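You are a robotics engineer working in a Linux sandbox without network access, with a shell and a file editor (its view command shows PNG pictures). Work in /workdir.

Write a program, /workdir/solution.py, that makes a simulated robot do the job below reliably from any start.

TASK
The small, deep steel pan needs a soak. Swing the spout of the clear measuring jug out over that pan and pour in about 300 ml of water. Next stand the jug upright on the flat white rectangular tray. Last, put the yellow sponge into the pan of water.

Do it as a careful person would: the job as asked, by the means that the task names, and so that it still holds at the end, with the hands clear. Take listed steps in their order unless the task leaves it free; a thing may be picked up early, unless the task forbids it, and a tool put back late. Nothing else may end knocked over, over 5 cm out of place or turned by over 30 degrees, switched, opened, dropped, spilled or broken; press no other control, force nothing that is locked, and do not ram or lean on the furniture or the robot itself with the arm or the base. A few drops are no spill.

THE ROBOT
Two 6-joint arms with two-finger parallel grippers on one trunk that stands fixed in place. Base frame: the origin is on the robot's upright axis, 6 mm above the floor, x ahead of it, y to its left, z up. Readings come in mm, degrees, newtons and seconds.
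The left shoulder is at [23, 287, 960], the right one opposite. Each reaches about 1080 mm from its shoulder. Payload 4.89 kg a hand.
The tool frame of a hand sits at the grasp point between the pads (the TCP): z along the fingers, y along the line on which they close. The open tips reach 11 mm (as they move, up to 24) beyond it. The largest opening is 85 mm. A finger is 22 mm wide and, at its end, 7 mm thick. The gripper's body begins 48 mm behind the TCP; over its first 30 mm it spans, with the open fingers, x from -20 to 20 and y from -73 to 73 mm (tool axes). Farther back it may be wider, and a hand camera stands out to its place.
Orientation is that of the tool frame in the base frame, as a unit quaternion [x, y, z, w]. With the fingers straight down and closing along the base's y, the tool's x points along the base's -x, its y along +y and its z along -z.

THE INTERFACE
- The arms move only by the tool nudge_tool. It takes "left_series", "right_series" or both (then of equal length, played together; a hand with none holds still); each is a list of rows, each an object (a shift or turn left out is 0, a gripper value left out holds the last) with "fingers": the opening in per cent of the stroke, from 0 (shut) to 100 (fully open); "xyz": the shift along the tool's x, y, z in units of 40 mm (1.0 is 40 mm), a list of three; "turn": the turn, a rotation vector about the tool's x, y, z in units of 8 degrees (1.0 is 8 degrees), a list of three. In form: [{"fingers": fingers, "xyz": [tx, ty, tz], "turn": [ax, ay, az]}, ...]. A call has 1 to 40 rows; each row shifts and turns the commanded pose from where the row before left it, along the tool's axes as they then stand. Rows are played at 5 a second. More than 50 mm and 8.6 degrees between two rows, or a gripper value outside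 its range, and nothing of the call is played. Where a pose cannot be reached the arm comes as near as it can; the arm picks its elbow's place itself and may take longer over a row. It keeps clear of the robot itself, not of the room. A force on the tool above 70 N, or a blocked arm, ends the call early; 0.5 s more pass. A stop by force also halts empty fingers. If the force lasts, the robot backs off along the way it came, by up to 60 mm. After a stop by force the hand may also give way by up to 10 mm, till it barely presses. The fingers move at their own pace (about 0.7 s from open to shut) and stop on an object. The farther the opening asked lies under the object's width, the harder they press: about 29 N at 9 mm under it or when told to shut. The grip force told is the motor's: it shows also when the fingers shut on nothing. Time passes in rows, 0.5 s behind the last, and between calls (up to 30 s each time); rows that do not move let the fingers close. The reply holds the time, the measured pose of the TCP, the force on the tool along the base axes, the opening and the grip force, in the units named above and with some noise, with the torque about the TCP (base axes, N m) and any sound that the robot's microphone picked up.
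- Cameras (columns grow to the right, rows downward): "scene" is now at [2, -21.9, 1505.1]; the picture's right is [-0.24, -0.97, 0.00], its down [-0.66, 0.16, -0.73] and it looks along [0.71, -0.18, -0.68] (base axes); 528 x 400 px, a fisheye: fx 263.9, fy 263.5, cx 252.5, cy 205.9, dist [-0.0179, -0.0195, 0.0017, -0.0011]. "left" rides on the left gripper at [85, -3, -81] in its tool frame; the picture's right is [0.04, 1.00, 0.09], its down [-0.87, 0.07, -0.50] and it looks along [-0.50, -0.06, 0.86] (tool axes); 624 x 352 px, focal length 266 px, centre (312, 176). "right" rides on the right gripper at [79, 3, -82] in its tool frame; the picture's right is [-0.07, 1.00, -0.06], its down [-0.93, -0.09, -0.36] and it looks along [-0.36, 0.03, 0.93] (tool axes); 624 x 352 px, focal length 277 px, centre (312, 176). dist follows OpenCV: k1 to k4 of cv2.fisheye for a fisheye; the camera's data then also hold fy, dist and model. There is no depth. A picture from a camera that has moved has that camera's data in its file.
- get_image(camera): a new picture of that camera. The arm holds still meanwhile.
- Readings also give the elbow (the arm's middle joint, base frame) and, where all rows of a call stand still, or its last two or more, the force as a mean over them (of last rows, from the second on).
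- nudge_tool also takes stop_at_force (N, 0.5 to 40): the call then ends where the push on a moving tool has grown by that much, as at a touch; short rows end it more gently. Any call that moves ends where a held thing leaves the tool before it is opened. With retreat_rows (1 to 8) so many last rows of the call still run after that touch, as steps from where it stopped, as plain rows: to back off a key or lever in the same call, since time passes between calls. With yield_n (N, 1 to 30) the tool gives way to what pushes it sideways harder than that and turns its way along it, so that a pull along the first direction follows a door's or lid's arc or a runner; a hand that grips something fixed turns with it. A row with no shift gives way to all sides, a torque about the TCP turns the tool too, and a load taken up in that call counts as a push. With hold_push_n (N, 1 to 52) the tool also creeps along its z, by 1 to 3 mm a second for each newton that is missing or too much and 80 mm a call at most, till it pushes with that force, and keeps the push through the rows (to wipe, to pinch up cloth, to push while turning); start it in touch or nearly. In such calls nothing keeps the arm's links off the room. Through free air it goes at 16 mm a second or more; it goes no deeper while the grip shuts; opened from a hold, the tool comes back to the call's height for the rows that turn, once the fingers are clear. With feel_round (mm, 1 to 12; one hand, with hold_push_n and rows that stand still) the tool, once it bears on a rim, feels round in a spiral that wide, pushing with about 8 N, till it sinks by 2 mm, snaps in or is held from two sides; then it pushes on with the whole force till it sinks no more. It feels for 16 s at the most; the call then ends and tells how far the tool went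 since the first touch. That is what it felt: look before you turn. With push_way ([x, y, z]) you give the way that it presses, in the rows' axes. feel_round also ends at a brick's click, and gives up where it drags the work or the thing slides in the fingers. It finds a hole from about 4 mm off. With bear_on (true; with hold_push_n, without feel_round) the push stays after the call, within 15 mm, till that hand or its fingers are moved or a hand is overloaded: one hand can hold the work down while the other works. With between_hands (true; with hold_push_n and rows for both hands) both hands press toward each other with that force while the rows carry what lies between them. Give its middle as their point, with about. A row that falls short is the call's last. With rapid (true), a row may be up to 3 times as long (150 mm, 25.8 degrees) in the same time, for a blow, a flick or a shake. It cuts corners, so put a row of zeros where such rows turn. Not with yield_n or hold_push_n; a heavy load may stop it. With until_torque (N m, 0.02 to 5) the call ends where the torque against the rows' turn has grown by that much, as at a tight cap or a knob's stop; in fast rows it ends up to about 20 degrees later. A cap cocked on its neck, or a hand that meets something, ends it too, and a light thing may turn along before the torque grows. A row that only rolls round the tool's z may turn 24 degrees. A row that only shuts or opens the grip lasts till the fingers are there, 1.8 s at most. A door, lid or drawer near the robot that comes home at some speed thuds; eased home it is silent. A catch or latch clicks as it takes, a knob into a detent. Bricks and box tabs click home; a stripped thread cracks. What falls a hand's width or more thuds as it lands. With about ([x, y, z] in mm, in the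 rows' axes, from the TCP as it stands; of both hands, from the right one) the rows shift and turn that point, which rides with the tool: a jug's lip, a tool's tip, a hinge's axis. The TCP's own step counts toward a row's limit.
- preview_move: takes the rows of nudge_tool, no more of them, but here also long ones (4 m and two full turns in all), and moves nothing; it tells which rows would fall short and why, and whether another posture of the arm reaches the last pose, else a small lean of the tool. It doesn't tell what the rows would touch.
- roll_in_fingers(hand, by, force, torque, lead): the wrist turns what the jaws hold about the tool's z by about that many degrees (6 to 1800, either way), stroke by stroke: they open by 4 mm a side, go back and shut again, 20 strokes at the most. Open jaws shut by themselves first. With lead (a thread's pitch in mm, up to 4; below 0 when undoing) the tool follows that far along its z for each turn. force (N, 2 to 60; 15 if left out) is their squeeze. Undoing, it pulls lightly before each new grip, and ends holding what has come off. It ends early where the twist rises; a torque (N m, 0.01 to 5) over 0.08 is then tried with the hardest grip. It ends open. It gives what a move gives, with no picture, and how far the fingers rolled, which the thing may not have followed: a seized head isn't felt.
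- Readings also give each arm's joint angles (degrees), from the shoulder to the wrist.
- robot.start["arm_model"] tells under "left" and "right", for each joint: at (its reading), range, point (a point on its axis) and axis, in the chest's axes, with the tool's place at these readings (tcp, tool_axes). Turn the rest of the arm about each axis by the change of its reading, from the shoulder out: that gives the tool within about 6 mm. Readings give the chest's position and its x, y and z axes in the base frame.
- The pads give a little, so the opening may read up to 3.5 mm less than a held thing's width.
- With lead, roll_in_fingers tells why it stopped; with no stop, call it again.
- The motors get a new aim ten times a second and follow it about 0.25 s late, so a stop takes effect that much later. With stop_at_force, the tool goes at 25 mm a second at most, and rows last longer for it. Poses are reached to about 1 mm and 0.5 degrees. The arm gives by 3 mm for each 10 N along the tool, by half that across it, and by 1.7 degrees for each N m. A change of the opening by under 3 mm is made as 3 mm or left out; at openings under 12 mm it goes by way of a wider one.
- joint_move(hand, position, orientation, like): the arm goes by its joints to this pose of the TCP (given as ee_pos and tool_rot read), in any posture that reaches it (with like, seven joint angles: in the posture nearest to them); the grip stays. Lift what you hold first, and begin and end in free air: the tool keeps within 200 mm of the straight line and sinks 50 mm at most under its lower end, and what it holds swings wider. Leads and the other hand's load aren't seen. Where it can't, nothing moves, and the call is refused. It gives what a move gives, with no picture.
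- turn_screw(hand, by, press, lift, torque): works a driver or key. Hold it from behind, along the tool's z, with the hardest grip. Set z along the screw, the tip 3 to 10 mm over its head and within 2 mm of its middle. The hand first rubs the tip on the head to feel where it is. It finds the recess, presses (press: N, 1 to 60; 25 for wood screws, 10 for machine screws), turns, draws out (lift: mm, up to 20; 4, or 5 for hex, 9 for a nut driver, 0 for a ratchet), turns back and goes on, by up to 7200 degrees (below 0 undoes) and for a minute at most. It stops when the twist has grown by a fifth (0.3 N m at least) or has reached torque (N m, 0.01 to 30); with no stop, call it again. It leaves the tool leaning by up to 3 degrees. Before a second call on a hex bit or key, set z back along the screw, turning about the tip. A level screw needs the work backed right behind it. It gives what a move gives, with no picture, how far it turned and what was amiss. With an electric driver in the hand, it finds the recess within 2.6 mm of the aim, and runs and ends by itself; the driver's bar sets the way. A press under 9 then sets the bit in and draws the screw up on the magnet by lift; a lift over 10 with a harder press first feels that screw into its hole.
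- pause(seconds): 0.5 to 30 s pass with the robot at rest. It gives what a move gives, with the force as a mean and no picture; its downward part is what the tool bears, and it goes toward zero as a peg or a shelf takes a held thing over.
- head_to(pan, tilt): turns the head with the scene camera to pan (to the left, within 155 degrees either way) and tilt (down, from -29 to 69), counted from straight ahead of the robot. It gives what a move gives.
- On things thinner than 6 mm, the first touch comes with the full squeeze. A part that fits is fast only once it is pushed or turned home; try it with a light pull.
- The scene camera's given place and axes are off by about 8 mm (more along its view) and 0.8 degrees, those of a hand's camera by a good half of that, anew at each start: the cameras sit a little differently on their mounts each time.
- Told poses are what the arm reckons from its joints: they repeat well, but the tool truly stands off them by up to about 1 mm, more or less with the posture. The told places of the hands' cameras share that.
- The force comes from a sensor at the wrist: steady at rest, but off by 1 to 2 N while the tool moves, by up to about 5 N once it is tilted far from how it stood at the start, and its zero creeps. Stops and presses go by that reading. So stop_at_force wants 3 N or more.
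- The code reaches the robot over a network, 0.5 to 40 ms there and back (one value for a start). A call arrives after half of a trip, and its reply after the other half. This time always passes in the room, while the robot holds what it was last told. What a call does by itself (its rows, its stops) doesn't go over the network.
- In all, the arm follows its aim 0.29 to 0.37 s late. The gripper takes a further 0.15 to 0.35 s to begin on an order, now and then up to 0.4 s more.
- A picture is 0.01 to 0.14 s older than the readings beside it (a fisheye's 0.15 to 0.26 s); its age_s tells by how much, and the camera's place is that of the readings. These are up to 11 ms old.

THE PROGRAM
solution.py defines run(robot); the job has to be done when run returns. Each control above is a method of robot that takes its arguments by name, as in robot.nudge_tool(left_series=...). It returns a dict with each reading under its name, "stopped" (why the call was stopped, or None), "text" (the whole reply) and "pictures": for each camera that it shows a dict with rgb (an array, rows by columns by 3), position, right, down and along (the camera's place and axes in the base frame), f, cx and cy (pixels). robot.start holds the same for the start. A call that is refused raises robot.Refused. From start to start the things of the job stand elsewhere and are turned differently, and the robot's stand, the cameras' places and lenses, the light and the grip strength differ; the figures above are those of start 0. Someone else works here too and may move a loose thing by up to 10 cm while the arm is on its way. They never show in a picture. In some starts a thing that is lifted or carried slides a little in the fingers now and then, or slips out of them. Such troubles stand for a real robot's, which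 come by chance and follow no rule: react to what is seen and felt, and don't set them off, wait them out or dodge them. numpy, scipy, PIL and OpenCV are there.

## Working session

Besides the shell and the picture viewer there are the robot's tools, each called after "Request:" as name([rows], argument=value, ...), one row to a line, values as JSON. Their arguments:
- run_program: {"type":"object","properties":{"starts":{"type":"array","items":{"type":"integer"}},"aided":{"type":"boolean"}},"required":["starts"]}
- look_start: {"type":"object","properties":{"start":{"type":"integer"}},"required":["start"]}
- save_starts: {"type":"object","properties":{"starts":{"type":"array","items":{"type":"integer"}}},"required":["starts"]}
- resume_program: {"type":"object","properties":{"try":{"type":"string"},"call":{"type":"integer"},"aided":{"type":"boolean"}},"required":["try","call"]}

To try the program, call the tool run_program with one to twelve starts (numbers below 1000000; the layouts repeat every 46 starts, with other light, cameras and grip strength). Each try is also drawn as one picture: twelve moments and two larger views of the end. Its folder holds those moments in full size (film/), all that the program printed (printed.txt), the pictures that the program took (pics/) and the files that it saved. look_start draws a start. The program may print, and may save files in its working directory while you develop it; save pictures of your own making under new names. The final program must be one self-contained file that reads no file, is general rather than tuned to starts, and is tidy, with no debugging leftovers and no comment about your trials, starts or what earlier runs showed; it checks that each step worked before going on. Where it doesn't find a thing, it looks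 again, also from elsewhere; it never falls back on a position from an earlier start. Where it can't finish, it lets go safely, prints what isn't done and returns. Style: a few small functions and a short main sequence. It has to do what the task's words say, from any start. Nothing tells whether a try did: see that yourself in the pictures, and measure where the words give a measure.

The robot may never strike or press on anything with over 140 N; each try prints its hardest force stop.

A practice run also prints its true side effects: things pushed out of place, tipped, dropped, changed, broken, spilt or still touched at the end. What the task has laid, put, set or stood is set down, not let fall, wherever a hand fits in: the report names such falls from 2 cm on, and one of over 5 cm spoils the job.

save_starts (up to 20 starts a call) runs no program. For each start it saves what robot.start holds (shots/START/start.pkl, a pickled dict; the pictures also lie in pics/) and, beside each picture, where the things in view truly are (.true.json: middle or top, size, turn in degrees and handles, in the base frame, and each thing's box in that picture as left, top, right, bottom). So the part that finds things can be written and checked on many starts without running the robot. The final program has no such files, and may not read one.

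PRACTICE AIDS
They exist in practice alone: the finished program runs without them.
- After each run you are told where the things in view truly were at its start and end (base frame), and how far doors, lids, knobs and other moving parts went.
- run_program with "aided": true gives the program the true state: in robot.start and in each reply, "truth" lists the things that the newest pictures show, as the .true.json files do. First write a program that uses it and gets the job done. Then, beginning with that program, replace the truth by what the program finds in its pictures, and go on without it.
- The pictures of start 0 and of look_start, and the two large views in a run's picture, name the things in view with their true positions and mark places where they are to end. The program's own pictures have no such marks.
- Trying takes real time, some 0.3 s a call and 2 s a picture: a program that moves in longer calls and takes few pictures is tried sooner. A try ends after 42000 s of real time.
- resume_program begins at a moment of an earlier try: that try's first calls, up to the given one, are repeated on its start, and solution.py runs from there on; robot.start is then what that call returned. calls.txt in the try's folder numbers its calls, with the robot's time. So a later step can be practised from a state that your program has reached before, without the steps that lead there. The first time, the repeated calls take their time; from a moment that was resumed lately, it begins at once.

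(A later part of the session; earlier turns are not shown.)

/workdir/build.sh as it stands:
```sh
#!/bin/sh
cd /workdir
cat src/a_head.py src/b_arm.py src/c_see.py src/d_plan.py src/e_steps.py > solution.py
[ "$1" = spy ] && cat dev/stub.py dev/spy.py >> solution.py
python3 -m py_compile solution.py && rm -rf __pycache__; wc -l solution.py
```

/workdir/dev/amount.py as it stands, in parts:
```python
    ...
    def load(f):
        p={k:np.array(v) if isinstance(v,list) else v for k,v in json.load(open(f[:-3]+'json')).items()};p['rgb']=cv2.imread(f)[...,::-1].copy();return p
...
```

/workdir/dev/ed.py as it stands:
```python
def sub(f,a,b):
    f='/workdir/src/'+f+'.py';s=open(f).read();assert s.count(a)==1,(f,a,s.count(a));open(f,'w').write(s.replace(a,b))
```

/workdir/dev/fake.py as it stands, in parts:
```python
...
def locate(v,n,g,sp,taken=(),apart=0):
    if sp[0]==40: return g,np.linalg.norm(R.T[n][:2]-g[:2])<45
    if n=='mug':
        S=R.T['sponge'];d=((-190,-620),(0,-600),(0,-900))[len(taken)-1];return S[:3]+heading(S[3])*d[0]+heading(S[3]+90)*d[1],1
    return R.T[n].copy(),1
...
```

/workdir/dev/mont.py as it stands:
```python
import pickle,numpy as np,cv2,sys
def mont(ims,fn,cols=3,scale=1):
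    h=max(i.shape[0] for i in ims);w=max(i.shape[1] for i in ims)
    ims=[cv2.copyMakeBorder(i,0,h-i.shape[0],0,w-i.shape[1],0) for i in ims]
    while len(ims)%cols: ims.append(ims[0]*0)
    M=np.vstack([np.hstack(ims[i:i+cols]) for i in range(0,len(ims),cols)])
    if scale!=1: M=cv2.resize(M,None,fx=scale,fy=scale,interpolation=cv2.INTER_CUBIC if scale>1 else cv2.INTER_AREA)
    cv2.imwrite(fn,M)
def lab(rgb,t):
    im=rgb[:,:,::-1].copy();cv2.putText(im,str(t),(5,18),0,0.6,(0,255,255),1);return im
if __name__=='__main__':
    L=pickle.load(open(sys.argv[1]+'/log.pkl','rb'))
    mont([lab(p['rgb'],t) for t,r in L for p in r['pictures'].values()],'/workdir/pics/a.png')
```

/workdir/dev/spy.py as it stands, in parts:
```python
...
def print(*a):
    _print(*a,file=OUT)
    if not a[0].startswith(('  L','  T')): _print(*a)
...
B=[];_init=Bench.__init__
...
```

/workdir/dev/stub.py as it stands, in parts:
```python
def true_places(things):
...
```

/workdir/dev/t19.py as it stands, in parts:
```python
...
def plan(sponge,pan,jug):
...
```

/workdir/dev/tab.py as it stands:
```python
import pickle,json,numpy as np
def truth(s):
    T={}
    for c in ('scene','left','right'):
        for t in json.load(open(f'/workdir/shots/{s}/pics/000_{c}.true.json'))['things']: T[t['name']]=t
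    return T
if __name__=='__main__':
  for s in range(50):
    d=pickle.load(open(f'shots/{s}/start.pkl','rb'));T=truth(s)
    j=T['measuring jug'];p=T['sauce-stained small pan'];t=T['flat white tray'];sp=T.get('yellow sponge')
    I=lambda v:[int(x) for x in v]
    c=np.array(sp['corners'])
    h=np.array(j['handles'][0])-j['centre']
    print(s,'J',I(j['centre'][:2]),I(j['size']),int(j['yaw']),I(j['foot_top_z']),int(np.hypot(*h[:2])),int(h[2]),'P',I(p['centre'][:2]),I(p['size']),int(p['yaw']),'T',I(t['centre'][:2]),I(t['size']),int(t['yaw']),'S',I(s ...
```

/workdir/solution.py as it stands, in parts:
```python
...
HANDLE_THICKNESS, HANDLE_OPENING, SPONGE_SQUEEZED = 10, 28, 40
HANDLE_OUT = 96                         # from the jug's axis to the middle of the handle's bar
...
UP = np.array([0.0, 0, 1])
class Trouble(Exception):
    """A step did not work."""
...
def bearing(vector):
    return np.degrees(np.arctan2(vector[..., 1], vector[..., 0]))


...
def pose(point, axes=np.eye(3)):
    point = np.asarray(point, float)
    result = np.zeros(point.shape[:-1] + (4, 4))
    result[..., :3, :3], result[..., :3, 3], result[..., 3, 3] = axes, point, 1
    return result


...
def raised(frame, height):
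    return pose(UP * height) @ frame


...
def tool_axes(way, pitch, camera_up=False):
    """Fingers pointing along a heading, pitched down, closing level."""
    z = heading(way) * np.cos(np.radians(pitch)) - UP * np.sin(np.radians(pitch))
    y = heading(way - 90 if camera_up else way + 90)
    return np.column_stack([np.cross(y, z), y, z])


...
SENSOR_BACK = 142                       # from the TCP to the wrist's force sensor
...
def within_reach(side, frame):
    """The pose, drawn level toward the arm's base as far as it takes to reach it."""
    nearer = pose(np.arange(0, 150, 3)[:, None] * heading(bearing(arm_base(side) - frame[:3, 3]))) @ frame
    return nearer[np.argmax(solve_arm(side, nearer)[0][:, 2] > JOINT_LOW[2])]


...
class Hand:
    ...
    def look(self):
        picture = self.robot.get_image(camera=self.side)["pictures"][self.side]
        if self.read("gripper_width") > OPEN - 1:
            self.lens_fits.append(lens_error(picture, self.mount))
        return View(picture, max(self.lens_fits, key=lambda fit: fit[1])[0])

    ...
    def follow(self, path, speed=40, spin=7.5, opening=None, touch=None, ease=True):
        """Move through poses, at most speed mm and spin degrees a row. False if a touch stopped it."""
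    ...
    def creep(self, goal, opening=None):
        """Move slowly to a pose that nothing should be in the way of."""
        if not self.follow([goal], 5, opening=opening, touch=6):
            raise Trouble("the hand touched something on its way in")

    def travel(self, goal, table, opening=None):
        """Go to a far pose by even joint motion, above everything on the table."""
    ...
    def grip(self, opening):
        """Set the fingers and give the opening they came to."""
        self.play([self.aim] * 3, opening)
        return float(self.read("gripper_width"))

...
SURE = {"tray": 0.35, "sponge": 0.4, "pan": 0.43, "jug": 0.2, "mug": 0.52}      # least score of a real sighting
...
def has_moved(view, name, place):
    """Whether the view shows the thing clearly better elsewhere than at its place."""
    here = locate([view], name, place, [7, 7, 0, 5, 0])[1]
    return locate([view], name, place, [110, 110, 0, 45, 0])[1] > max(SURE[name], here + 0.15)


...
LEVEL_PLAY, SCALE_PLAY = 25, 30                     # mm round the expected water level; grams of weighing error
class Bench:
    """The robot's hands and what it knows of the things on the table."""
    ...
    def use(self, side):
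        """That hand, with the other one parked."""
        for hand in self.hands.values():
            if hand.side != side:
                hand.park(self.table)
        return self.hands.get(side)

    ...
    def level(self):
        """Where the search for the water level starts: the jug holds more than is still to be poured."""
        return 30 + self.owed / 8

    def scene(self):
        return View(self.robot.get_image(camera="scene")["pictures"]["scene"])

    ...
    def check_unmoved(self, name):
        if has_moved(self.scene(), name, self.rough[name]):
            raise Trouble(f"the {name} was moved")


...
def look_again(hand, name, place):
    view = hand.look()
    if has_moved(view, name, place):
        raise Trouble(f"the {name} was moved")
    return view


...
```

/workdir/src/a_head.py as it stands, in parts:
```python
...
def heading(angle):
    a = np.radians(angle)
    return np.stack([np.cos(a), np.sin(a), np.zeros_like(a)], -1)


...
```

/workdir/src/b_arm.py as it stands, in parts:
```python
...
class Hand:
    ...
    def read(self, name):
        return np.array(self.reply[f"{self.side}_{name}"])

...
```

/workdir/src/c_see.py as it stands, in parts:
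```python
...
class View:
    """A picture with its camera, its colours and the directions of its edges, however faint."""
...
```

```bash
cd /workdir/dev; cat > t32.py <<'EOF'
import sys,pickle,glob
for f in ('a_head','b_arm','c_see','d_plan'): exec(open(f'/workdir/src/{f}.py').read())
g=np.random.default_rng(1);res=[]
def pair(v,name,p):
    return locate([v],name,p,[7,7,0,5,0])[1],*locate([v],name,p,[110,110,0,45,0])[::-1]
for r in sys.argv[2:]:
    L=pickle.load(open(r+'/log.pkl','rb'));cnt={}
    for tag,x in L:
        who,name=tag.split(':')
        if who not in('check_unmoved','look_again') or name=='sponge': continue
        (cam,p),=x['pictures'].items();v=View(p);t=x['T'][name].copy()
        if name=='jug': t=np.append(t,58)
        key=name+('S' if cam=='scene' else 'H');cnt[key]=cnt.get(key,0)+1
        if cam=='scene':
            s=[y for tg,y in L if tg.startswith('survey') and y['n']<x['n']][-1]
            t=locate([View(s['pictures']['scene'])],name,t,[40,40,0,8])[0]
        a=pair(v,name,t)
        b=[pair(v,name,t+np.array([*(d*heading(g.uniform(0,360))),g.uniform(-15,15),0])[:len(t)]) for d in (45,85)]
        res.append((r.split('_')[-1],key,cnt[key],a[:2],[(*q[:2],np.linalg.norm(q[2][:2]-t[:2])) for q in b]))
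pickle.dump(res,open(sys.argv[1],'wb'))
EOF
(python3 t32.py /tmp/m1.pkl ../runs/016_* > /tmp/r1.txt 2>&1 & python3 t32.py /tmp/m2.pkl ../runs/017_* > /tmp/r2.txt 2>&1; wait); cat /tmp/r1.txt /tmp/r2.txt
cat > t33.py <<'EOF'
import pickle,numpy as np
R=pickle.load(open('/tmp/m1.pkl','rb'))+pickle.load(open('/tmp/m2.pkl','rb'))
for key,sel in (('jugH',lambda n:n%2==1),('jugH',lambda n:n%2==0),('panS',lambda n:n==1),('panS',lambda n:n>1),('trayS',lambda n:n==1),('trayS',lambda n:n>1),('panH',lambda n:1)):
    Q=[r for r in R if r[1]==key and sel(r[2])]
    A=np.array([r[3] for r in Q]);B=np.array([b for r in Q for b in r[4]])
    print(key,len(Q),'unmoved, largest gains (here,else):',A[np.argsort(A[:,0]-A[:,1])[:5]].round(2).tolist())
    for floor,gain in ((.43,.15),(.35,.15),(.3,.15),(.3,.12),(.2,.15),(.2,.1),(.15,.1),(.15,.07)):
        f=lambda X:(X[:,1]>np.maximum(floor,X[:,0]+gain)).mean().round(2)
        print('    ',floor,gain,'false',f(A),'found',f(B))
EOF
python3 t33.py
```

```text
jugH 29 unmoved, largest gains (here,else): [[0.1, 0.17], [0.12, 0.16], [0.12, 0.16], [0.13, 0.17], [0.07, 0.1]]
     0.43 0.15 false 0.0 found 0.07
     0.35 0.15 false 0.0 found 0.1
     0.3 0.15 false 0.0 found 0.26
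     0.3 0.12 false 0.0 found 0.26
     0.2 0.15 false 0.0 found 0.64
     0.2 0.1 false 0.0 found 0.64
     0.15 0.1 false 0.0 found 0.84
     0.15 0.07 false 0.03 found 0.93
jugH 29 unmoved, largest gains (here,else): [[0.07, 0.2], [0.09, 0.2], [0.1, 0.15], [0.22, 0.25], [0.17, 0.2]]
     0.43 0.15 false 0.0 found 0.03
     0.35 0.15 false 0.0 found 0.14
     0.3 0.15 false 0.0 found 0.24
     0.3 0.12 false 0.0 found 0.24
     0.2 0.15 false 0.0 found 0.59
     0.2 0.1 false 0.0 found 0.62
     0.15 0.1 false 0.07 found 0.91
     0.15 0.07 false 0.07 found 0.93
panS 24 unmoved, largest gains (here,else): [[0.09, 0.27], [0.21, 0.34], [0.12, 0.24], [0.25, 0.32], [0.35, 0.39]]
     0.43 0.15 false 0.0 found 0.62
     0.35 0.15 false 0.0 found 0.75
     0.3 0.15 false 0.0 found 0.85
     0.3 0.12 false 0.04 found 0.88
     0.2 0.15 false 0.04 found 0.9
     0.2 0.1 false 0.12 found 0.96
     0.15 0.1 false 0.12 found 0.96
     0.15 0.07 false 0.17 found 0.98
panS 36 unmoved, largest gains (here,else): [[0.05, 0.25], [0.03, 0.22], [0.28, 0.4], [0.27, 0.39], [0.31, 0.33]]
     0.43 0.15 false 0.0 found 0.61
     0.35 0.15 false 0.0 found 0.81
     0.3 0.15 false 0.0 found 0.86
     0.3 0.12 false 0.06 found 0.9
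     0.2 0.15 false 0.06 found 0.92
     0.2 0.1 false 0.11 found 0.97
     0.15 0.1 false 0.11 found 0.97
     0.15 0.07 false 0.11 found 0.97
trayS 24 unmoved, largest gains (here,else): [[0.38, 0.47], [0.31, 0.32], [0.81, 0.81], [0.81, 0.81], [0.42, 0.42]]
     0.43 0.15 false 0.0 found 0.83
     0.35 0.15 false 0.0 found 0.9
     0.3 0.15 false 0.0 found 0.94
     0.3 0.12 false 0.0 found 0.96
     0.2 0.15 false 0.0 found 0.98
     0.2 0.1 false 0.0 found 1.0
     0.15 0.1 false 0.0 found 1.0
     0.15 0.07 false 0.04 found 1.0
trayS 24 unmoved, largest gains (here,else): [[0.16, 0.27], [0.14, 0.2], [0.23, 0.25], [0.47, 0.47], [0.23, 0.23]]
     0.43 0.15 false 0.0 found 0.42
     0.35 0.15 false 0.0 found 0.5
     0.3 0.15 false 0.0 found 0.54
     0.3 0.12 false 0.0 found 0.54
     0.2 0.15 false 0.0 found 0.92
     0.2 0.1 false 0.04 found 0.92
     0.15 0.1 false 0.04 found 1.0
     0.15 0.07 false 0.04 found 1.0
panH 24 unmoved, largest gains (here,else): [[0.26, 0.33], [0.22, 0.23], [0.37, 0.37], [0.5, 0.5], [0.47, 0.47]]
     0.43 0.15 false 0.0 found 0.29
     0.35 0.15 false 0.0 found 0.58
     0.3 0.15 false 0.0 found 0.77
     0.3 0.12 false 0.0 found 0.79
     0.2 0.15 false 0.0 found 0.88
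     0.2 0.1 false 0.0 found 0.94
     0.15 0.1 false 0.0 found 0.94
     0.15 0.07 false 0.0 found 0.98
```

```bash
cd /workdir/dev; cat > /tmp/e.py <<'EOF'
import sys; sys.path.insert(0,'/workdir/dev')
from ed import sub
sub('c_see','max(SURE[name], here + 0.15)','max(0.75 * SURE[name], here + 0.15)')
sub('e_steps','''    def check_unmoved(self, name):
        if has_moved(self.scene(), name, self.rough[name]):
            raise Trouble(f"the {name} was moved")
''','''    def check_unmoved(self, name, hand=None):
        """Look with a hand's camera or the head's. A thing found again where it was doubted is trusted."""
        view, place = (hand.look(), self.places[name]) if hand else (self.scene(), self.rough[name])
        trusted = np.linalg.norm(self.places[name][:2] - self.doubted.get(name, 0)) < 15
        if not trusted and has_moved(view, name, place):
            self.doubted[name] = self.places[name][:2]
            raise Trouble(f"the {name} seems to have been moved")
        return view
''')
sub('e_steps','''        self.rough, self.places, self.views, self.misses, self.crockery = {}, {}, {}, {}, []
''','''        self.rough, self.places, self.views, self.crockery = {}, {}, {}, []
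        self.misses, self.doubted = {}, {}
''')
sub('e_steps','''def look_again(hand, name, place):
    view = hand.look()
    if has_moved(view, name, place):
        raise Trouble(f"the {name} was moved")
    return view


''','')
sub('e_steps','''    views = [look_again(hand, "jug", jug)]
    hand.creep(before, HANDLE_OPENING)
    views = [look_again(hand, "jug", jug), *views, *bench.views["jug"]]
    jug = bench.places["jug"] = locate(views, "jug", np.append(jug[:4], bench.level()), [7, 7, 3, 5, LEVEL_PLAY])[0]
''','''    above = bench.check_unmoved("jug", hand)
    hand.creep(before, HANDLE_OPENING)
    views = [bench.check_unmoved("jug", hand), above, *bench.views["jug"]]
    jug, _ = locate(views, "jug", np.append(jug[:4], bench.level()), [7, 7, 3, 5, LEVEL_PLAY])
    bench.places["jug"] = jug
''')
sub('e_steps','''    look_again(hand, "sponge", sponge)
    hand.follow([raised(grip, 50)], 25)
    look_again(hand, "sponge", sponge)
''','''    bench.check_unmoved("sponge", hand)
    hand.follow([raised(grip, 50)], 25)
    bench.check_unmoved("sponge", hand)
''')
sub('e_steps','''    hand, sponge, grip = bench.use(plan.side), bench.places["sponge"], plan.goal[0] @ plan.hold
''','''    hand, grip = bench.use(plan.side), plan.goal[0] @ plan.hold
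''')
sub('e_steps','def lay_in_pan(hand, dip, pan):','def lay_in_pan(bench, hand, dip):')
sub('e_steps','''over[:3, :3]), pan[2])
    hand.follow([over], 25, 5)
    look_again(hand, "pan", pan)
''','''over[:3, :3]), bench.table)
    hand.follow([over], 25, 5)
    bench.check_unmoved("pan", hand)
''')
sub('e_steps','lay_in_pan(hand, plan.goal[2:] @ plan.hold, pan)','lay_in_pan(bench, hand, plan.goal[2:] @ plan.hold)')
sub('b_arm','''            moments.append(1000 * self.read("torque") + SENSOR_BACK * np.cross(self.aim[:3, 2], self.read("mean force")))
''','''            leverage = SENSOR_BACK * np.cross(self.aim[:3, 2], self.read("mean force"))
            moments.append(1000 * self.read("torque") + leverage)
''')
EOF
python3 /tmp/e.py
cat > mkinject.py <<'EOF'
# usage: mkinject.py layout:case ...   appends fault injection to the spy build
import sys
from fake import *
M={}
for a in sys.argv[1:]:
    k,c=a.split(':');T=true_places(truth(int(k)%46).values());M[c+'#'+k]=[*T['jug'][:2].round().tolist(),*T['tray'][:2].round().tolist()]
open('/workdir/solution.py','a').write('\nCASES=%r\n'%M+open('/workdir/dev/inject.py').read())
EOF
cat > inject.py <<'EOF'
ST={}
def case():
    if 'c' not in ST:
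        T=B[0].robot.T;v=np.array([*T['jug'][:2],*T['tray'][:2]]);ST['c']=min(CASES,key=lambda c:np.linalg.norm(v-CASES[c])).split('#')[0];print('CASE '+ST['c'])
    return ST['c']
def once(c,nth=1):
    if case()!=c: return False
    ST[c+'n']=ST.get(c+'n',0)+1
    if ST[c+'n']==nth: print('INJECT '+c,B[0].robot.n);return True
def shift(b,name,way,d,a=0):
    for D in (b.places,b.rough):
        D[name][:3]+=d*heading(bearing(D[name])+way);D[name][3]+=a
_find=Bench.find
def find(b,hand,name,guess=None):
    p=_find(b,hand,name,guess)
    if name=='jug' and once('jugA'): shift(b,name,60,70,10)
    if name=='jug' and once('jugB'): shift(b,name,200,32,-15)
    if name=='sponge' and once('sponge'): shift(b,name,-110,55,15)
    if name=='sponge' and once('panC'): shift(b,'pan',-100,60,10)
    return p
Bench.find=find
_chk=Bench.check_unmoved
def chk(b,name,hand=None):
    if name=='pan' and once('panA'): shift(b,name,-110,70,10);return
    if name=='pan' and once('panB',3): shift(b,name,-110,70,10)
    if name=='tray' and once('trayA'): shift(b,name,-30,70,10);return
    if name=='tray' and case()=='trayB':
        if once('trayB'): shift(b,name,-90,60,0)
        return
    return _chk(b,name,hand)
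Bench.check_unmoved=chk
def drop(h):
    h.grip(75);h.grip(40);h.hold=None;raise Trouble('the load slipped out of the fingers')
_lay=lay_in_pan
def lay_in_pan(b,hand,dip):
    if once('dropA'): drop(hand)
    for c,f in (('dropB',.3),('dropC',.55)):
        if once(c):
            over=within_reach(hand.side,raised(dip[0],20));hand.travel(pose(hand.aim[:3,3]+UP*60,over[:3,:3]),b.table)
            hand.follow([pose((1-f)*hand.aim[:3,3]+f*over[:3,3],over[:3,:3])],25,5);drop(hand)
    _lay(b,hand,dip)
_holds=handle_holds
def handle_holds():
    if case()!='flat': yield from _holds();return
    for way,up in product((90,-90),(False,True)):
        for pitch in (32,) if sys._getframe(2).f_code.co_name!='plan_turn' else (38,46):
            axes=tool_axes(way,pitch,up);yield pose(np.array([HANDLE_OUT,0,105-0.45*pitch])-13*axes[:,2],axes)
EOF
cd ..; sh build.sh spy; cd dev; python3 fake.py 0 42 | tail -4; python3 mkinject.py 14:jugA 45:jugB 28:panA 29:panB 30:trayA 32:trayB 34:sponge 36:dropA 37:dropB 38:dropC 0:flat 39:panC; cd ..; python3 -m py_compile solution.py; rm -rf __pycache__
```

```text
1077 solution.py
0 Done.
    165 52 8.2
42 Done.
    223 70 9.2
```

Request:
run_program(starts=[14,45,28,29,30,32,34,36,37,38,0,39], aided=true)

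```text
start 14: the program ran to its end; ended at 309 s after 125 calls; force stops 0; side effects: none; picture: runs/019_start14/film.png
truly, at the start (base frame, mm): measuring jug middle [671.0, -275.0, 957.0], turned 16.0 degrees; sauce-stained small pan middle [993.0, 10.0, 934.0], turned 12.0 degrees; flat white tray middle [632.0, 12.0, 890.0], turned 12.0 degrees; yellow sponge middle [832.0, 140.0, 902.0]; dirty crew mug middle [615.0, -488.0, 927.0], turned -108.0 degrees
truly, at the end (base frame, mm): measuring jug middle [630.0, 25.0, 961.0], turned 123.0 degrees; sauce-stained small pan middle [993.0, 10.0, 934.0], turned 12.0 degrees; flat white tray middle [632.0, 12.0, 890.0], turned 12.0 degrees; yellow sponge middle [989.0, 6.0, 906.0]
CASE jugA
INJECT jugA 16
Trouble: the jug seems to have been moved.
  AMOUNT by level 283 by weight 300 from 417
Done.

start 45: the program ran to its end; ended at 312 s after 128 calls; force stops 0; side effects: none; picture: runs/019_start45/film.png
truly, at the start (base frame, mm): measuring jug middle [668.0, -282.0, 945.0], turned -162.0 degrees; sauce-stained small pan middle [1012.0, 88.0, 922.0], turned -145.0 degrees; flat white tray middle [592.0, 173.0, 878.0], turned -102.0 degrees; yellow sponge middle [811.0, 231.0, 890.0]
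truly, at the end (base frame, mm): measuring jug middle [594.0, 161.0, 949.0], turned -94.0 degrees; sauce-stained small pan middle [1012.0, 88.0, 922.0], turned -145.0 degrees; flat white tray middle [592.0, 173.0, 878.0], turned -102.0 degrees; yellow sponge middle [1016.0, 85.0, 894.0]
CASE jugB
INJECT jugB 16
Trouble: the jug seems to have been moved.
  AMOUNT by level 305 by weight 300 from 398
Done.

start 28: the program ran to its end; ended at 249 s after 105 calls; force stops 0; side effects: spilled 173 ml or g; something was spilt; picture: runs/019_start28/film.png
truly, at the start (base frame, mm): measuring jug middle [553.0, -237.0, 950.0], turned -129.0 degrees; sauce-stained small pan middle [948.0, 0.0, 927.0], turned 121.0 degrees; flat white tray middle [566.0, 10.0, 883.0], turned -92.0 degrees; yellow sponge middle [797.0, 177.0, 895.0]
truly, at the end (base frame, mm): measuring jug middle [562.0, -5.0, 954.0], turned -109.0 degrees; sauce-stained small pan middle [948.0, 0.0, 927.0], turned 121.0 degrees; flat white tray middle [566.0, 10.0, 883.0], turned -92.0 degrees; yellow sponge middle [951.0, -1.0, 899.0]
CASE panA
INJECT panA 27
  AMOUNT by level 308 by weight 300 from 376
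Done.

start 29: the program ran to its end; ended at 439 s after 184 calls; force stops 0; side effects: none; picture: runs/019_start29/film.png
truly, at the start (base frame, mm): measuring jug middle [685.0, -190.0, 945.0], turned -141.0 degrees; sauce-stained small pan middle [944.0, 97.0, 922.0], turned -94.0 degrees; flat white tray middle [650.0, 90.0, 878.0], turned -7.0 degrees; yellow sponge middle [830.0, 279.0, 890.0]
truly, at the end (base frame, mm): measuring jug middle [685.0, -190.0, 945.0], turned -141.0 degrees; sauce-stained small pan middle [944.0, 97.0, 922.0], turned -94.0 degrees; flat white tray middle [650.0, 90.0, 878.0], turned -7.0 degrees; yellow sponge middle [830.0, 279.0, 890.0]
  NOTE 19 ["left hand out of reach, approached as far as the arm can: row 5 (row 5: the arm would meet the robot's body; short by 7.0 mm and 5.0 degrees)"]
Trouble: the left arm fell short: out of reach.
  NOTE 37 ["left hand out of reach, approached as far as the arm can: row 4 (row 4: the arm would meet the robot's body; short by 4.0 mm and 2.0 degrees)"]
Trouble: the left arm fell short: out of reach.
CASE panB
Trouble: the fingers missed the handle.
Trouble: the fingers missed the handle.
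Trouble: the fingers missed the handle.
Trouble: the fingers missed the handle.
Trouble: the fingers missed the handle.
Not done: pour the water into the pan; stand; put the sponge into the pan.

start 30: the program ran to its end; ended at 330 s after 140 calls; force stops 0; side effects: none; picture: runs/019_start30/film.png
truly, at the start (base frame, mm): measuring jug middle [632.0, -290.0, 958.0], turned 169.0 degrees; sauce-stained small pan middle [933.0, -10.0, 935.0], turned 28.0 degrees; flat white tray middle [658.0, 22.0, 891.0], turned -89.0 degrees; yellow sponge middle [853.0, 162.0, 903.0]; dirty crew mug middle [626.0, -477.0, 928.0], turned 162.0 degrees
truly, at the end (base frame, mm): measuring jug middle [647.0, 18.0, 962.0], turned -150.0 degrees; sauce-stained small pan middle [933.0, -10.0, 935.0], turned 28.0 degrees; flat white tray middle [658.0, 22.0, 891.0], turned -89.0 degrees; yellow sponge middle [928.0, -14.0, 907.0]
CASE trayA
INJECT trayA 63
Trouble: the tray seems to have been moved.
  AMOUNT by level 327 by weight 300 from 495
  NOTE 130 ['left hand out of reach, approached as far as the arm can: row 6 (row 6: joint 6 at its end (1 is at the shoulder); short by 6.0 mm and 2.0 degrees)']
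Done.

start 32: the program ran to its end; ended at 241 s after 105 calls; force stops 0; side effects: none; picture: runs/019_start32/film.png
truly, at the start (base frame, mm): measuring jug middle [597.0, -151.0, 960.0], turned -163.0 degrees; sauce-stained small pan middle [850.0, -66.0, 938.0], turned -94.0 degrees; flat white tray middle [628.0, 70.0, 894.0], turned -12.0 degrees; yellow sponge middle [815.0, 130.0, 905.0]
truly, at the end (base frame, mm): measuring jug middle [638.0, -6.0, 964.0], turned -101.0 degrees; sauce-stained small pan middle [850.0, -66.0, 938.0], turned -94.0 degrees; flat white tray middle [629.0, 70.0, 894.0], turned -12.0 degrees; yellow sponge middle [850.0, -65.0, 909.0]
CASE trayB
INJECT trayB 63
  AMOUNT by level 318 by weight 300 from 469
Done.

start 34: the program ran to its end; ended at 327 s after 137 calls; force stops 0; side effects: none; picture: runs/019_start34/film.png
truly, at the start (base frame, mm): measuring jug middle [586.0, -291.0, 956.0], turned -56.0 degrees; sauce-stained small pan middle [839.0, -52.0, 934.0], turned -97.0 degrees; flat white tray middle [635.0, 13.0, 890.0], turned -9.0 degrees; yellow sponge middle [824.0, 140.0, 902.0]
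truly, at the end (base frame, mm): measuring jug middle [630.0, -1.0, 960.0], turned -109.0 degrees; sauce-stained small pan middle [839.0, -52.0, 934.0], turned -97.0 degrees; flat white tray middle [635.0, 13.0, 890.0], turned -9.0 degrees; yellow sponge middle [834.0, -51.0, 906.0]
CASE sponge
  AMOUNT by level 301 by weight 300 from 458
INJECT sponge 107
Trouble: the sponge is out of reach.
Done.

start 36: the program ran to its end; ended at 325 s after 130 calls; force stops 0; side effects: none; picture: runs/019_start36/film.png
truly, at the start (base frame, mm): measuring jug middle [611.0, -295.0, 957.0], turned 142.0 degrees; sauce-stained small pan middle [988.0, 93.0, 934.0], turned 16.0 degrees; flat white tray middle [590.0, 73.0, 890.0], turned -80.0 degrees; yellow sponge middle [802.0, 196.0, 902.0]
truly, at the end (base frame, mm): measuring jug middle [589.0, 58.0, 961.0], turned -111.0 degrees; sauce-stained small pan middle [988.0, 93.0, 934.0], turned 16.0 degrees; flat white tray middle [590.0, 73.0, 890.0], turned -80.0 degrees; yellow sponge middle [981.0, 92.0, 906.0]
CASE dropA
  AMOUNT by level 305 by weight 300 from 463
INJECT dropA 94
Trouble: the load slipped out of the fingers.
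Done.

start 37: the program ran to its end; ended at 310 s after 130 calls; force stops 0; side effects: none; picture: runs/019_start37/film.png
truly, at the start (base frame, mm): measuring jug middle [592.0, -393.0, 956.0], turned 156.0 degrees; sauce-stained small pan middle [892.0, -103.0, 934.0], turned 130.0 degrees; flat white tray middle [604.0, -1.0, 890.0], turned 175.0 degrees; yellow sponge middle [856.0, 67.0, 901.0]
truly, at the end (base frame, mm): measuring jug middle [614.0, 7.0, 960.0], turned 92.0 degrees; sauce-stained small pan middle [892.0, -103.0, 934.0], turned 130.0 degrees; flat white tray middle [604.0, -1.0, 890.0], turned 175.0 degrees; yellow sponge middle [883.0, -98.0, 905.0]
CASE dropB
  AMOUNT by level 321 by weight 300 from 480
INJECT dropB 94
Trouble: the load slipped out of the fingers.
  MOVED 116 262.5 sponge [778.  68. 883. -72.] [775.  66. 885. -75.]
Done.

start 38: the program ran to its end; ended at 264 s after 109 calls; force stops 0; side effects: none; picture: runs/019_start38/film.png
truly, at the start (base frame, mm): measuring jug middle [585.0, -338.0, 957.0], turned -12.0 degrees; sauce-stained small pan middle [968.0, -5.0, 935.0], turned 122.0 degrees; flat white tray middle [589.0, -44.0, 891.0], turned -137.0 degrees; yellow sponge middle [802.0, 131.0, 902.0]; dirty crew mug middle [535.0, -520.0, 927.0], turned 166.0 degrees
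truly, at the end (base frame, mm): measuring jug middle [592.0, -33.0, 961.0], turned 114.0 degrees; sauce-stained small pan middle [968.0, -5.0, 935.0], turned 122.0 degrees; flat white tray middle [589.0, -44.0, 891.0], turned -137.0 degrees; yellow sponge middle [967.0, 12.0, 906.0]
CASE dropC
  AMOUNT by level 391 by weight 300 from 424
  NOTE 93 ['the right forearm leant on something, up to 15 N']
  NOTE 94 ['the right forearm leant on something, up to 18 N']
  NOTE 95 ['the right forearm leant on something, up to 5 N']
INJECT dropC 96
Trouble: the load slipped out of the fingers.
Done.

start 0: the program ran to its end; ended at 314 s after 126 calls; force stops 0; side effects: none; picture: runs/019_start0/film.png
truly, at the start (base frame, mm): measuring jug middle [642.0, -290.0, 947.0], turned 65.0 degrees; sauce-stained small pan middle [1012.0, -32.0, 924.0], turned -57.0 degrees; flat white tray middle [598.0, -14.0, 880.0], turned 178.0 degrees; yellow sponge middle [839.0, 99.0, 892.0]
truly, at the end (base frame, mm): measuring jug middle [589.0, -15.0, 951.0], turned 165.0 degrees; sauce-stained small pan middle [1012.0, -31.0, 924.0], turned -57.0 degrees; flat white tray middle [598.0, -14.0, 880.0], turned 178.0 degrees; yellow sponge middle [1002.0, -37.0, 896.0]
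CASE flat
  AMOUNT by level 321 by weight 300 from 484
Done.

start 39: the program ran to its end; ended at 477 s after 209 calls; force stops 0; side effects: sponge on the floor; picture: runs/019_start39/film.png
truly, at the start (base frame, mm): measuring jug middle [584.0, -271.0, 954.0], turned 169.0 degrees; sauce-stained small pan middle [921.0, 72.0, 931.0], turned 16.0 degrees; flat white tray middle [564.0, 110.0, 887.0], turned 2.0 degrees; yellow sponge middle [795.0, 249.0, 899.0]
truly, at the end (base frame, mm): measuring jug middle [566.0, 98.0, 958.0], turned -108.0 degrees; sauce-stained small pan middle [921.0, 72.0, 931.0], turned 16.0 degrees; flat white tray middle [564.0, 110.0, 887.0], turned 2.0 degrees; yellow sponge middle [270.0, 231.0, 19.0]
CASE panC
  AMOUNT by level 310 by weight 300 from 395
INJECT panC 86
  NOTE 97 ['left hand out of reach, approached as far as the arm can: row 3 (row 3: joint 6 at its end (1 is at the shoulder); short by 19.0 mm and 1.0 degrees)']
Trouble: the left arm fell short: out of reach.
  NOTE 99 ['left hand out of reach, approached as far as the arm can: row 31 (row 31: joint 3 at its end (1 is at the shoulder); short by 1.0 mm and 5.0 degrees)']
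Trouble: the left arm fell short: out of reach.
Trouble: the sponge was not found.
Trouble: the sponge was not found.
Trouble: the sponge was not found.
Trouble: the sponge was not found.
Trouble: the sponge was not found.
Trouble: the sponge was not found.
Not done: put the sponge into the pan.
```

```bash
cd /workdir; cut -c1-230 runs/019_start29/spy.txt | head -90; sed -n 14,62p runs/019_start29/calls.txt | tr '\n' ';'
```

```text
  L 4 survey tray 1 [14.5 -6.3  8.  -0.5] [] 0.8 
  L 4 survey sponge 1 [16.3 -8.4  8.   0.4] [] 0.82 
  L 4 survey pan 1 [19.6 -6.7  8.  -0.9] [] 0.61 
  L 4 survey jug 1 [-392.7  482.6    8.    38.5] [42.5] 0.24 
  L 6 find pan 1 [-1.6  0.4  1.4 -0.2] [] 0.8 
  L 8 find pan 2 [-1.3  0.2  1.4 -0.2] [] 0.81 [0.83, 0.8]
  L 10 find tray 1 [ 2.9 -1.3 -2.6 -0.2] [] 0.74 
  L 12 find tray 2 [-0.   0.2  3.9 -0.2] [] 0.73 [0.75, 0.72]
  L 14 find jug 1 [-385.4  602.6   -2.6  112.6] [42.5] 0.42 
  L 16 find jug 2 [-383.6  578.     2.   130. ] [73.2] 0.22 [0.15, 0.29]
  L 18 find jug 2 [-416.   682.1   -2.6   57.3] [42.5] 0.21 [0.36, 0.07]
  NOTE 19 ["left hand out of reach, approached as far as the arm can: row 5 (row 5: the arm would meet the robot's body; short by 7.0 mm and 5.0 degrees)"]
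Trouble: the left arm fell short: out of reach.
  L 22 survey tray 1 [21.2  5.4  1.4 -0.4] [] 0.78 
  L 22 survey sponge 1 [21.2  6.5  1.4  0.7] [] 0.82 
  L 22 survey pan 1 [28.5  5.7  1.4 -0.1] [] 0.6 
  L 22 survey jug 1 [-385.1  517.     1.4   40.9] [42.7] 0.24 
  L 24 find pan 1 [-1.4  0.5  0.9 -0.3] [] 0.79 
  L 26 find pan 2 [-1.2  0.2  0.8 -0.3] [] 0.81 [0.83, 0.79]
  L 28 find tray 1 [ 3.3 -1.2 -3.1 -0.1] [] 0.76 
  L 30 find tray 2 [ 0.4  0.7  2.8 -0.3] [] 0.74 [0.74, 0.75]
  L 32 find jug 1 [-380.7  621.    -3.2 -147. ] [42.5] 0.42 
  L 34 find jug 2 [-370.5  596.9    2.   135.8] [92.5] 0.23 [0.18, 0.28]
  L 36 find jug 2 [-412.6  688.9   -3.2   60.3] [42.5] 0.22 [0.36, 0.07]
  NOTE 37 ["left hand out of reach, approached as far as the arm can: row 4 (row 4: the arm would meet the robot's body; short by 4.0 mm and 2.0 degrees)"]
Trouble: the left arm fell short: out of reach.
  L 40 survey tray 1 [21.4  3.9  0.8 -0.5] [] 0.79 
  L 40 survey sponge 1 [22.6  5.2  0.8 -0.2] [] 0.82 
  L 40 survey pan 1 [30.   3.   0.8 -0.1] [] 0.6 
  L 40 survey jug 1 [-386.2  515.4    0.8   39.7] [42.5] 0.24 
  L 42 find pan 1 [-1.   0.5  0.1 -0.2] [] 0.84 
  L 44 find pan 2 [-1.   0.2  0.3 -0.2] [] 0.83 [0.83, 0.84]
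  L 46 find tray 1 [ 3.  -0.7 -3.6 -0. ] [] 0.74 
  L 48 find tray 2 [-0.1 -0.   2.5 -0.3] [] 0.73 [0.75, 0.71]
  L 50 find jug 1 [-383.8  620.9   -3.7 -140.8] [42.5] 0.43 
  L 52 find jug 2 [-276.1  532.     4.3  139.3] [92.1] 0.23 [0.22, 0.24]
CASE panB
  L 54 has_moved jug 1 [-276.5  532.4    4.3  142.6] [92.1] 0.13 
  L 54 has_moved jug 1 [-244.7  642.     4.3   94.3] [92.1] 0.2 
  L 56 has_moved jug 1 [-276.9  526.3    4.3  138.6] [92.1] 0.1 
  L 56 has_moved jug 1 [-335.   630.3    4.3  136.6] [92.1] 0.15 
  L 56 take_jug jug 4 [-276.6  530.8    4.3  140.3] [92.] 0.16 [0.1, 0.11, 0.22, 0.23]
  T 60 133.9 grip (0.0, 28.3, 98)
Trouble: the fingers missed the handle.
  T 61 135.7 grip (28.0, 0.0, 98)
  L 66 survey tray 1 [22.   3.9  0.3 -0.6] [] 0.78 
  L 66 survey sponge 1 [23.6  4.9  0.3 -0.1] [] 0.83 
  L 66 survey pan 1 [30.   3.1  0.3 -0.2] [] 0.59 
  L 66 survey jug 1 [-402.8  506.3    0.3   43.6] [66.6] 0.23 
  L 68 find pan 1 [-1.3  0.3  0.3 -0. ] [] 0.84 
  L 70 find pan 2 [-1.  -0.   0.4 -0.2] [] 0.83 [0.82, 0.84]
  L 72 find tray 1 [ 2.6 -0.9 -3.6 -0.1] [] 0.74 
  L 74 find tray 2 [-0.   0.9  2.5 -0.1] [] 0.74 [0.74, 0.73]
  L 76 find jug 1 [-311.9  627.8   -3.6  116.9] [42.5] 0.45 
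  L 78 find jug 2 [-310.6  627.8   -3.5  120.1] [42.5] 0.28 [0.13, 0.43]
  L 80 find jug 2 [-366.9  694.3   -2.1   63.6] [42.5] 0.23 [0.37, 0.08]
  L 82 find jug 2 [-222.1  542.8    2.8 -176.3] [44.5] 0.25 [0.25, 0.24]
  L 84 has_moved jug 1 [-229.1  549.8    2.8 -179.4] [44.5] 0.02 
  L 84 has_moved jug 1 [-268.7  500.6    2.8 -174.9] [44.5] 0.11 
  L 86 has_moved jug 1 [-228.6  546.     2.8 -178.3] [44.5] 0.09 
  L 86 has_moved jug 1 [-297.7  566.7    2.8  164.2] [44.5] 0.21 
  L 86 take_jug jug 4 [-225.5  543.9   -0.2 -179.6] [42.5] 0.15 [0.17, 0.01, 0.2, 0.23]
  T 90 207.1 grip (0.0, 28.4, 93)
Trouble: the fingers missed the handle.
  T 91 208.7 grip (28.0, 0.1, 93)
  L 96 survey tray 1 [21.8  3.9  0.4 -0.6] [] 0.79 
  L 96 survey sponge 1 [23.4  4.9  0.4 -0.5] [] 0.82 
  L 96 survey pan 1 [30.2  2.9  0.4 -0.2] [] 0.6 
  L 96 survey jug 1 [-386.3  513.5    0.4   39. ] [42.5] 0.24 
  L 98 find pan 1 [-0.9  0.2  0.4 -0.2] [] 0.85 
  L 100 find pan 2 [-0.9  0.2  0.3 -0.2] [] 0.84 [0.83, 0.85]
  L 102 find tray 1 [ 3.  -1.2 -3.7 -0.1] [] 0.77 
  L 104 find tray 2 [-0.   0.3  3.  -0.2] [] 0.75 [0.76, 0.74]
  L 106 find jug 1 [-277.1  636.5   -3.7 -115.8] [42.5] 0.4 
  L 108 find jug 2 [-282.8  639.8   -1.7  114.6] [42.5] 0.25 [0.17, 0.34]
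  L 110 find jug 2 [-342.4  697.4   -3.7  104.7] [42.5] 0.23 [0.42, 0.03]
  L 112 find jug 2 [-207.3  546.5    4.3 -177.1] [46.6] 0.25 [0.27, 0.23]
  L 114 has_moved jug 1 [-214.3  550.2    4.3  177.9] [46.6] 0.03 
  L 114 has_moved jug 1 [-299.   636.8    4.3 -158.2] [46.6] 0.12 
  L 116 has_moved jug 1 [-212.3  544.9    4.3 -178.5] [46.6] 0.12 
  L 116 has_moved jug 1 [-308.7  528.5    4.3  140.1] [46.6] 0.18 
  L 116 take_jug jug 4 [-214.2  549.     1.3  179.9] [80.2] 0.14 [0.11, 0.01, 0.23, 0.22]
  T 120 280.8 grip (0.0, 27.3, 95)
Trouble: the fingers missed the handle.
  T 121 282.6 grip (28.0, 0.0, 95)
  L 126 survey tray 1 [21.8  3.8  0.3 -0.6] [] 0.78 
  L 126 survey sponge 1 [23.7  5.   0.3 -0. ] [] 0.82 
  L 126 survey pan 1 [30.4  3.1  0.3 -0.1] [] 0.59 
  L 126 survey jug 1 [-386.2  517.     0.3   41.7] [42.5] 0.23 
  L 128 find pan 1 [-1.1  0.3  0.3 -0.3] [] 0.84 
14 30.3 s get_image;15 33.8 s nudge_tool;16 33.8 s get_image;17 37.9 s nudge_tool;18 37.9 s get_image;19 41.5 s nudge_tool;20 44.1 s nudge_tool;21 45.4 s head_to;22 45.4 s get_image;23 55.0 s nudge_tool;24 55.0 s get_image;25 57.4 s nudge_tool;26 57.4 s get_image;27 61.0 s nudge_tool;28 61.0 s get_image;29 63.4 s nudge_tool;30 63.4 s get_image;31 67.2 s nudge_tool;32 67.2 s get_image;33 70.7 s nudge_tool;34 70.7 s get_image;35 74.6 s nudge_tool;36 74.6 s get_image;37 78.1 s nudge_tool;38 80.8 s nudge_tool;39 81.8 s head_to;40 81.8 s get_image;41 91.2 s nudge_tool;42 91.2 s get_image;43 93.5 s nudge_tool;44 93.5 s get_image;45 97.0 s nudge_tool;46 97.0 s get_image;47 99.3 s nudge_tool;48 99.3 s get_image;49 103.2 s nudge_tool;50 103.2 s get_image;51 106.6 s nudge_tool;52 106.6 s get_image;53 114.6 s nudge_tool;54 114.6 s get_image;55 122.7 s nudge_tool;56 122.7 s get_image;57 127.8 s nudge_tool;58 131.3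 s nudge_tool;59 132.3 s nudge_tool;60 133.9 s nudge_tool;61 135.7 s nudge_tool;62 138.4 s nudge_tool;
```

View /workdir/runs/019_start29/film.png

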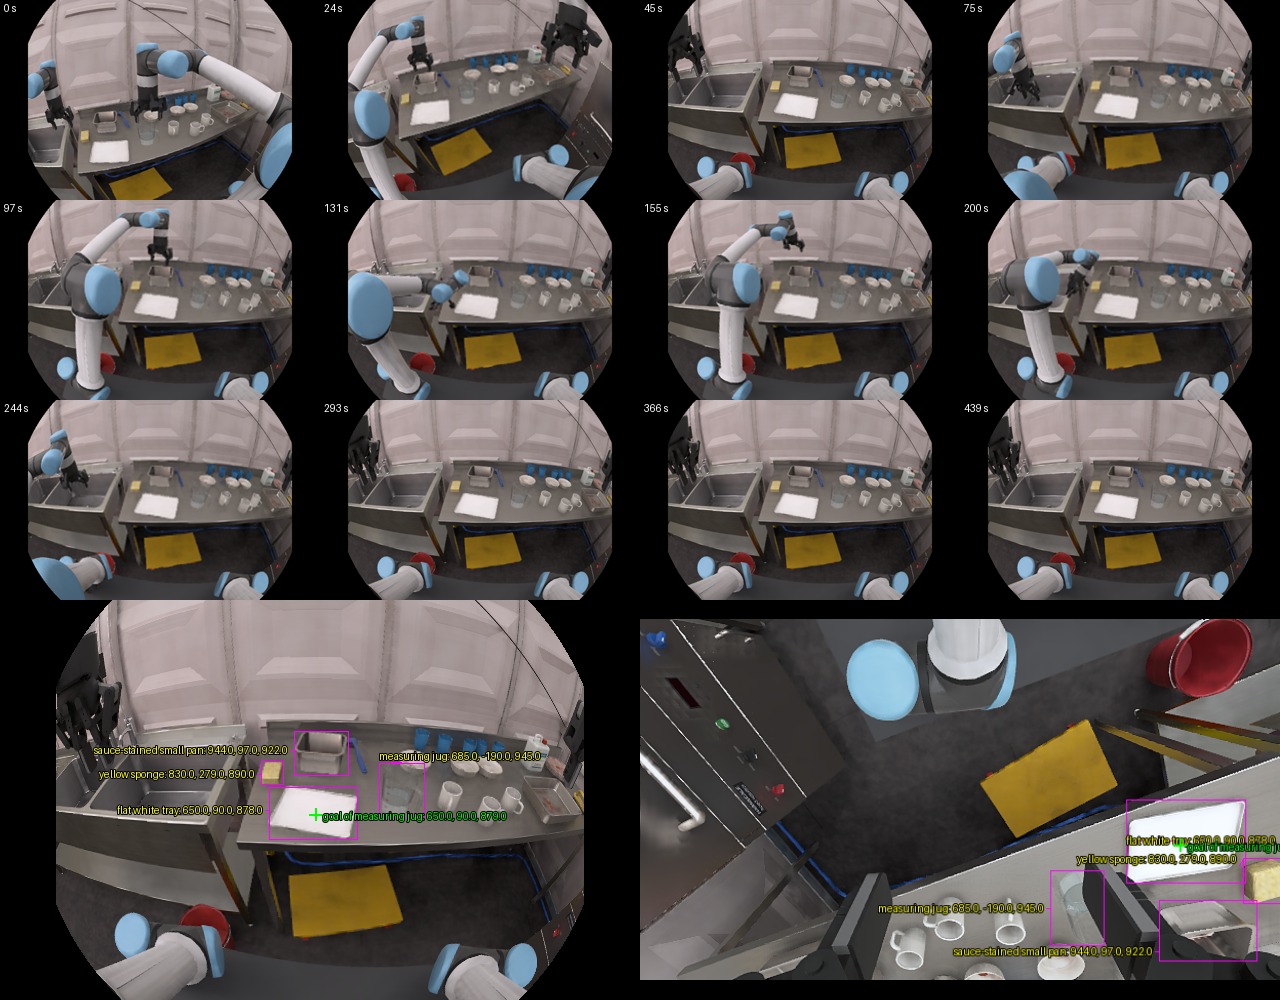

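```bash
cd /workdir; for d in runs/01[6-9]_*; do echo "$d $(stat -c %y $d/solution.py | cut -c12-19) $(stat -c %y $d/film.png | cut -c12-19)"; done | sort -k1.1,1.8 -k3; cat dev/shown.py; cd dev; python3 shown.py 3 0.8 019_start29:4,14,16,50,52,82
```

```text
runs/016_start0 22:18:58 00:00:00
runs/016_start1 22:17:49 00:00:00
runs/016_start14 22:19:08 00:00:00
runs/016_start23 22:20:25 00:00:00
runs/016_start24 22:19:00 00:00:00
runs/016_start31 22:17:50 00:00:00
runs/016_start33 22:17:50 00:00:00
runs/016_start35 22:17:37 00:00:00
runs/016_start41 22:17:45 00:00:00
runs/016_start42 22:19:19 00:00:00
runs/016_start45 22:19:03 00:00:00
runs/016_start9 22:20:25 00:00:00
runs/017_start100 01:52:43 00:00:00
runs/017_start102 01:53:53 00:00:00
runs/017_start103 01:53:56 00:00:00
runs/017_start104 01:52:43 00:00:00
runs/017_start24 01:53:09 00:00:00
runs/017_start41 01:52:15 00:00:00
runs/017_start94 01:53:56 00:00:00
runs/017_start95 01:52:44 00:00:00
runs/017_start96 01:52:42 00:00:00
runs/017_start97 01:54:59 00:00:00
runs/017_start98 01:53:50 00:00:00
runs/017_start99 01:54:17 00:00:00
runs/018_start105 05:01:06 00:00:00
runs/018_start107 05:03:13 00:00:00
runs/018_start108 05:02:09 00:00:00
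runs/018_start109 05:01:10 00:00:00
runs/018_start110 05:02:15 00:00:00
runs/018_start111 05:01:02 00:00:00
runs/018_start112 05:02:10 00:00:00
runs/018_start113 05:01:04 00:00:00
runs/018_start114 05:01:13 00:00:00
runs/018_start117 05:02:14 00:00:00
runs/018_start118 05:02:16 00:00:00
runs/018_start119 05:03:14 00:00:00
runs/019_start0 09:26:44 00:00:00
runs/019_start14 09:25:48 00:00:00
runs/019_start28 09:25:48 00:00:00
runs/019_start29 09:25:48 00:00:00
runs/019_start30 09:24:46 00:00:00
runs/019_start32 09:24:46 00:00:00
runs/019_start34 09:26:44 00:00:00
runs/019_start36 09:25:49 00:00:00
runs/019_start37 09:24:47 00:00:00
runs/019_start38 09:25:52 00:00:00
runs/019_start39 09:24:46 00:00:00
runs/019_start45 09:24:45 00:00:00
import sys,pickle
sys.path.insert(0,'/workdir/dev')
from mont import *
ims=[]
for a in sys.argv[3:]:
    r,ns=a.split(':');L=pickle.load(open(f'/workdir/runs/{r}/log.pkl','rb'));ns=ns.split(',')
    ims+=[lab(p['rgb'],f"{r} {x.get('n')} {t}") for t,x in L for p in x['pictures'].values() if str(x.get('n')) in ns or t in ns]
mont(ims,'/workdir/pics/a.png',int(sys.argv[1]),float(sys.argv[2]))
```

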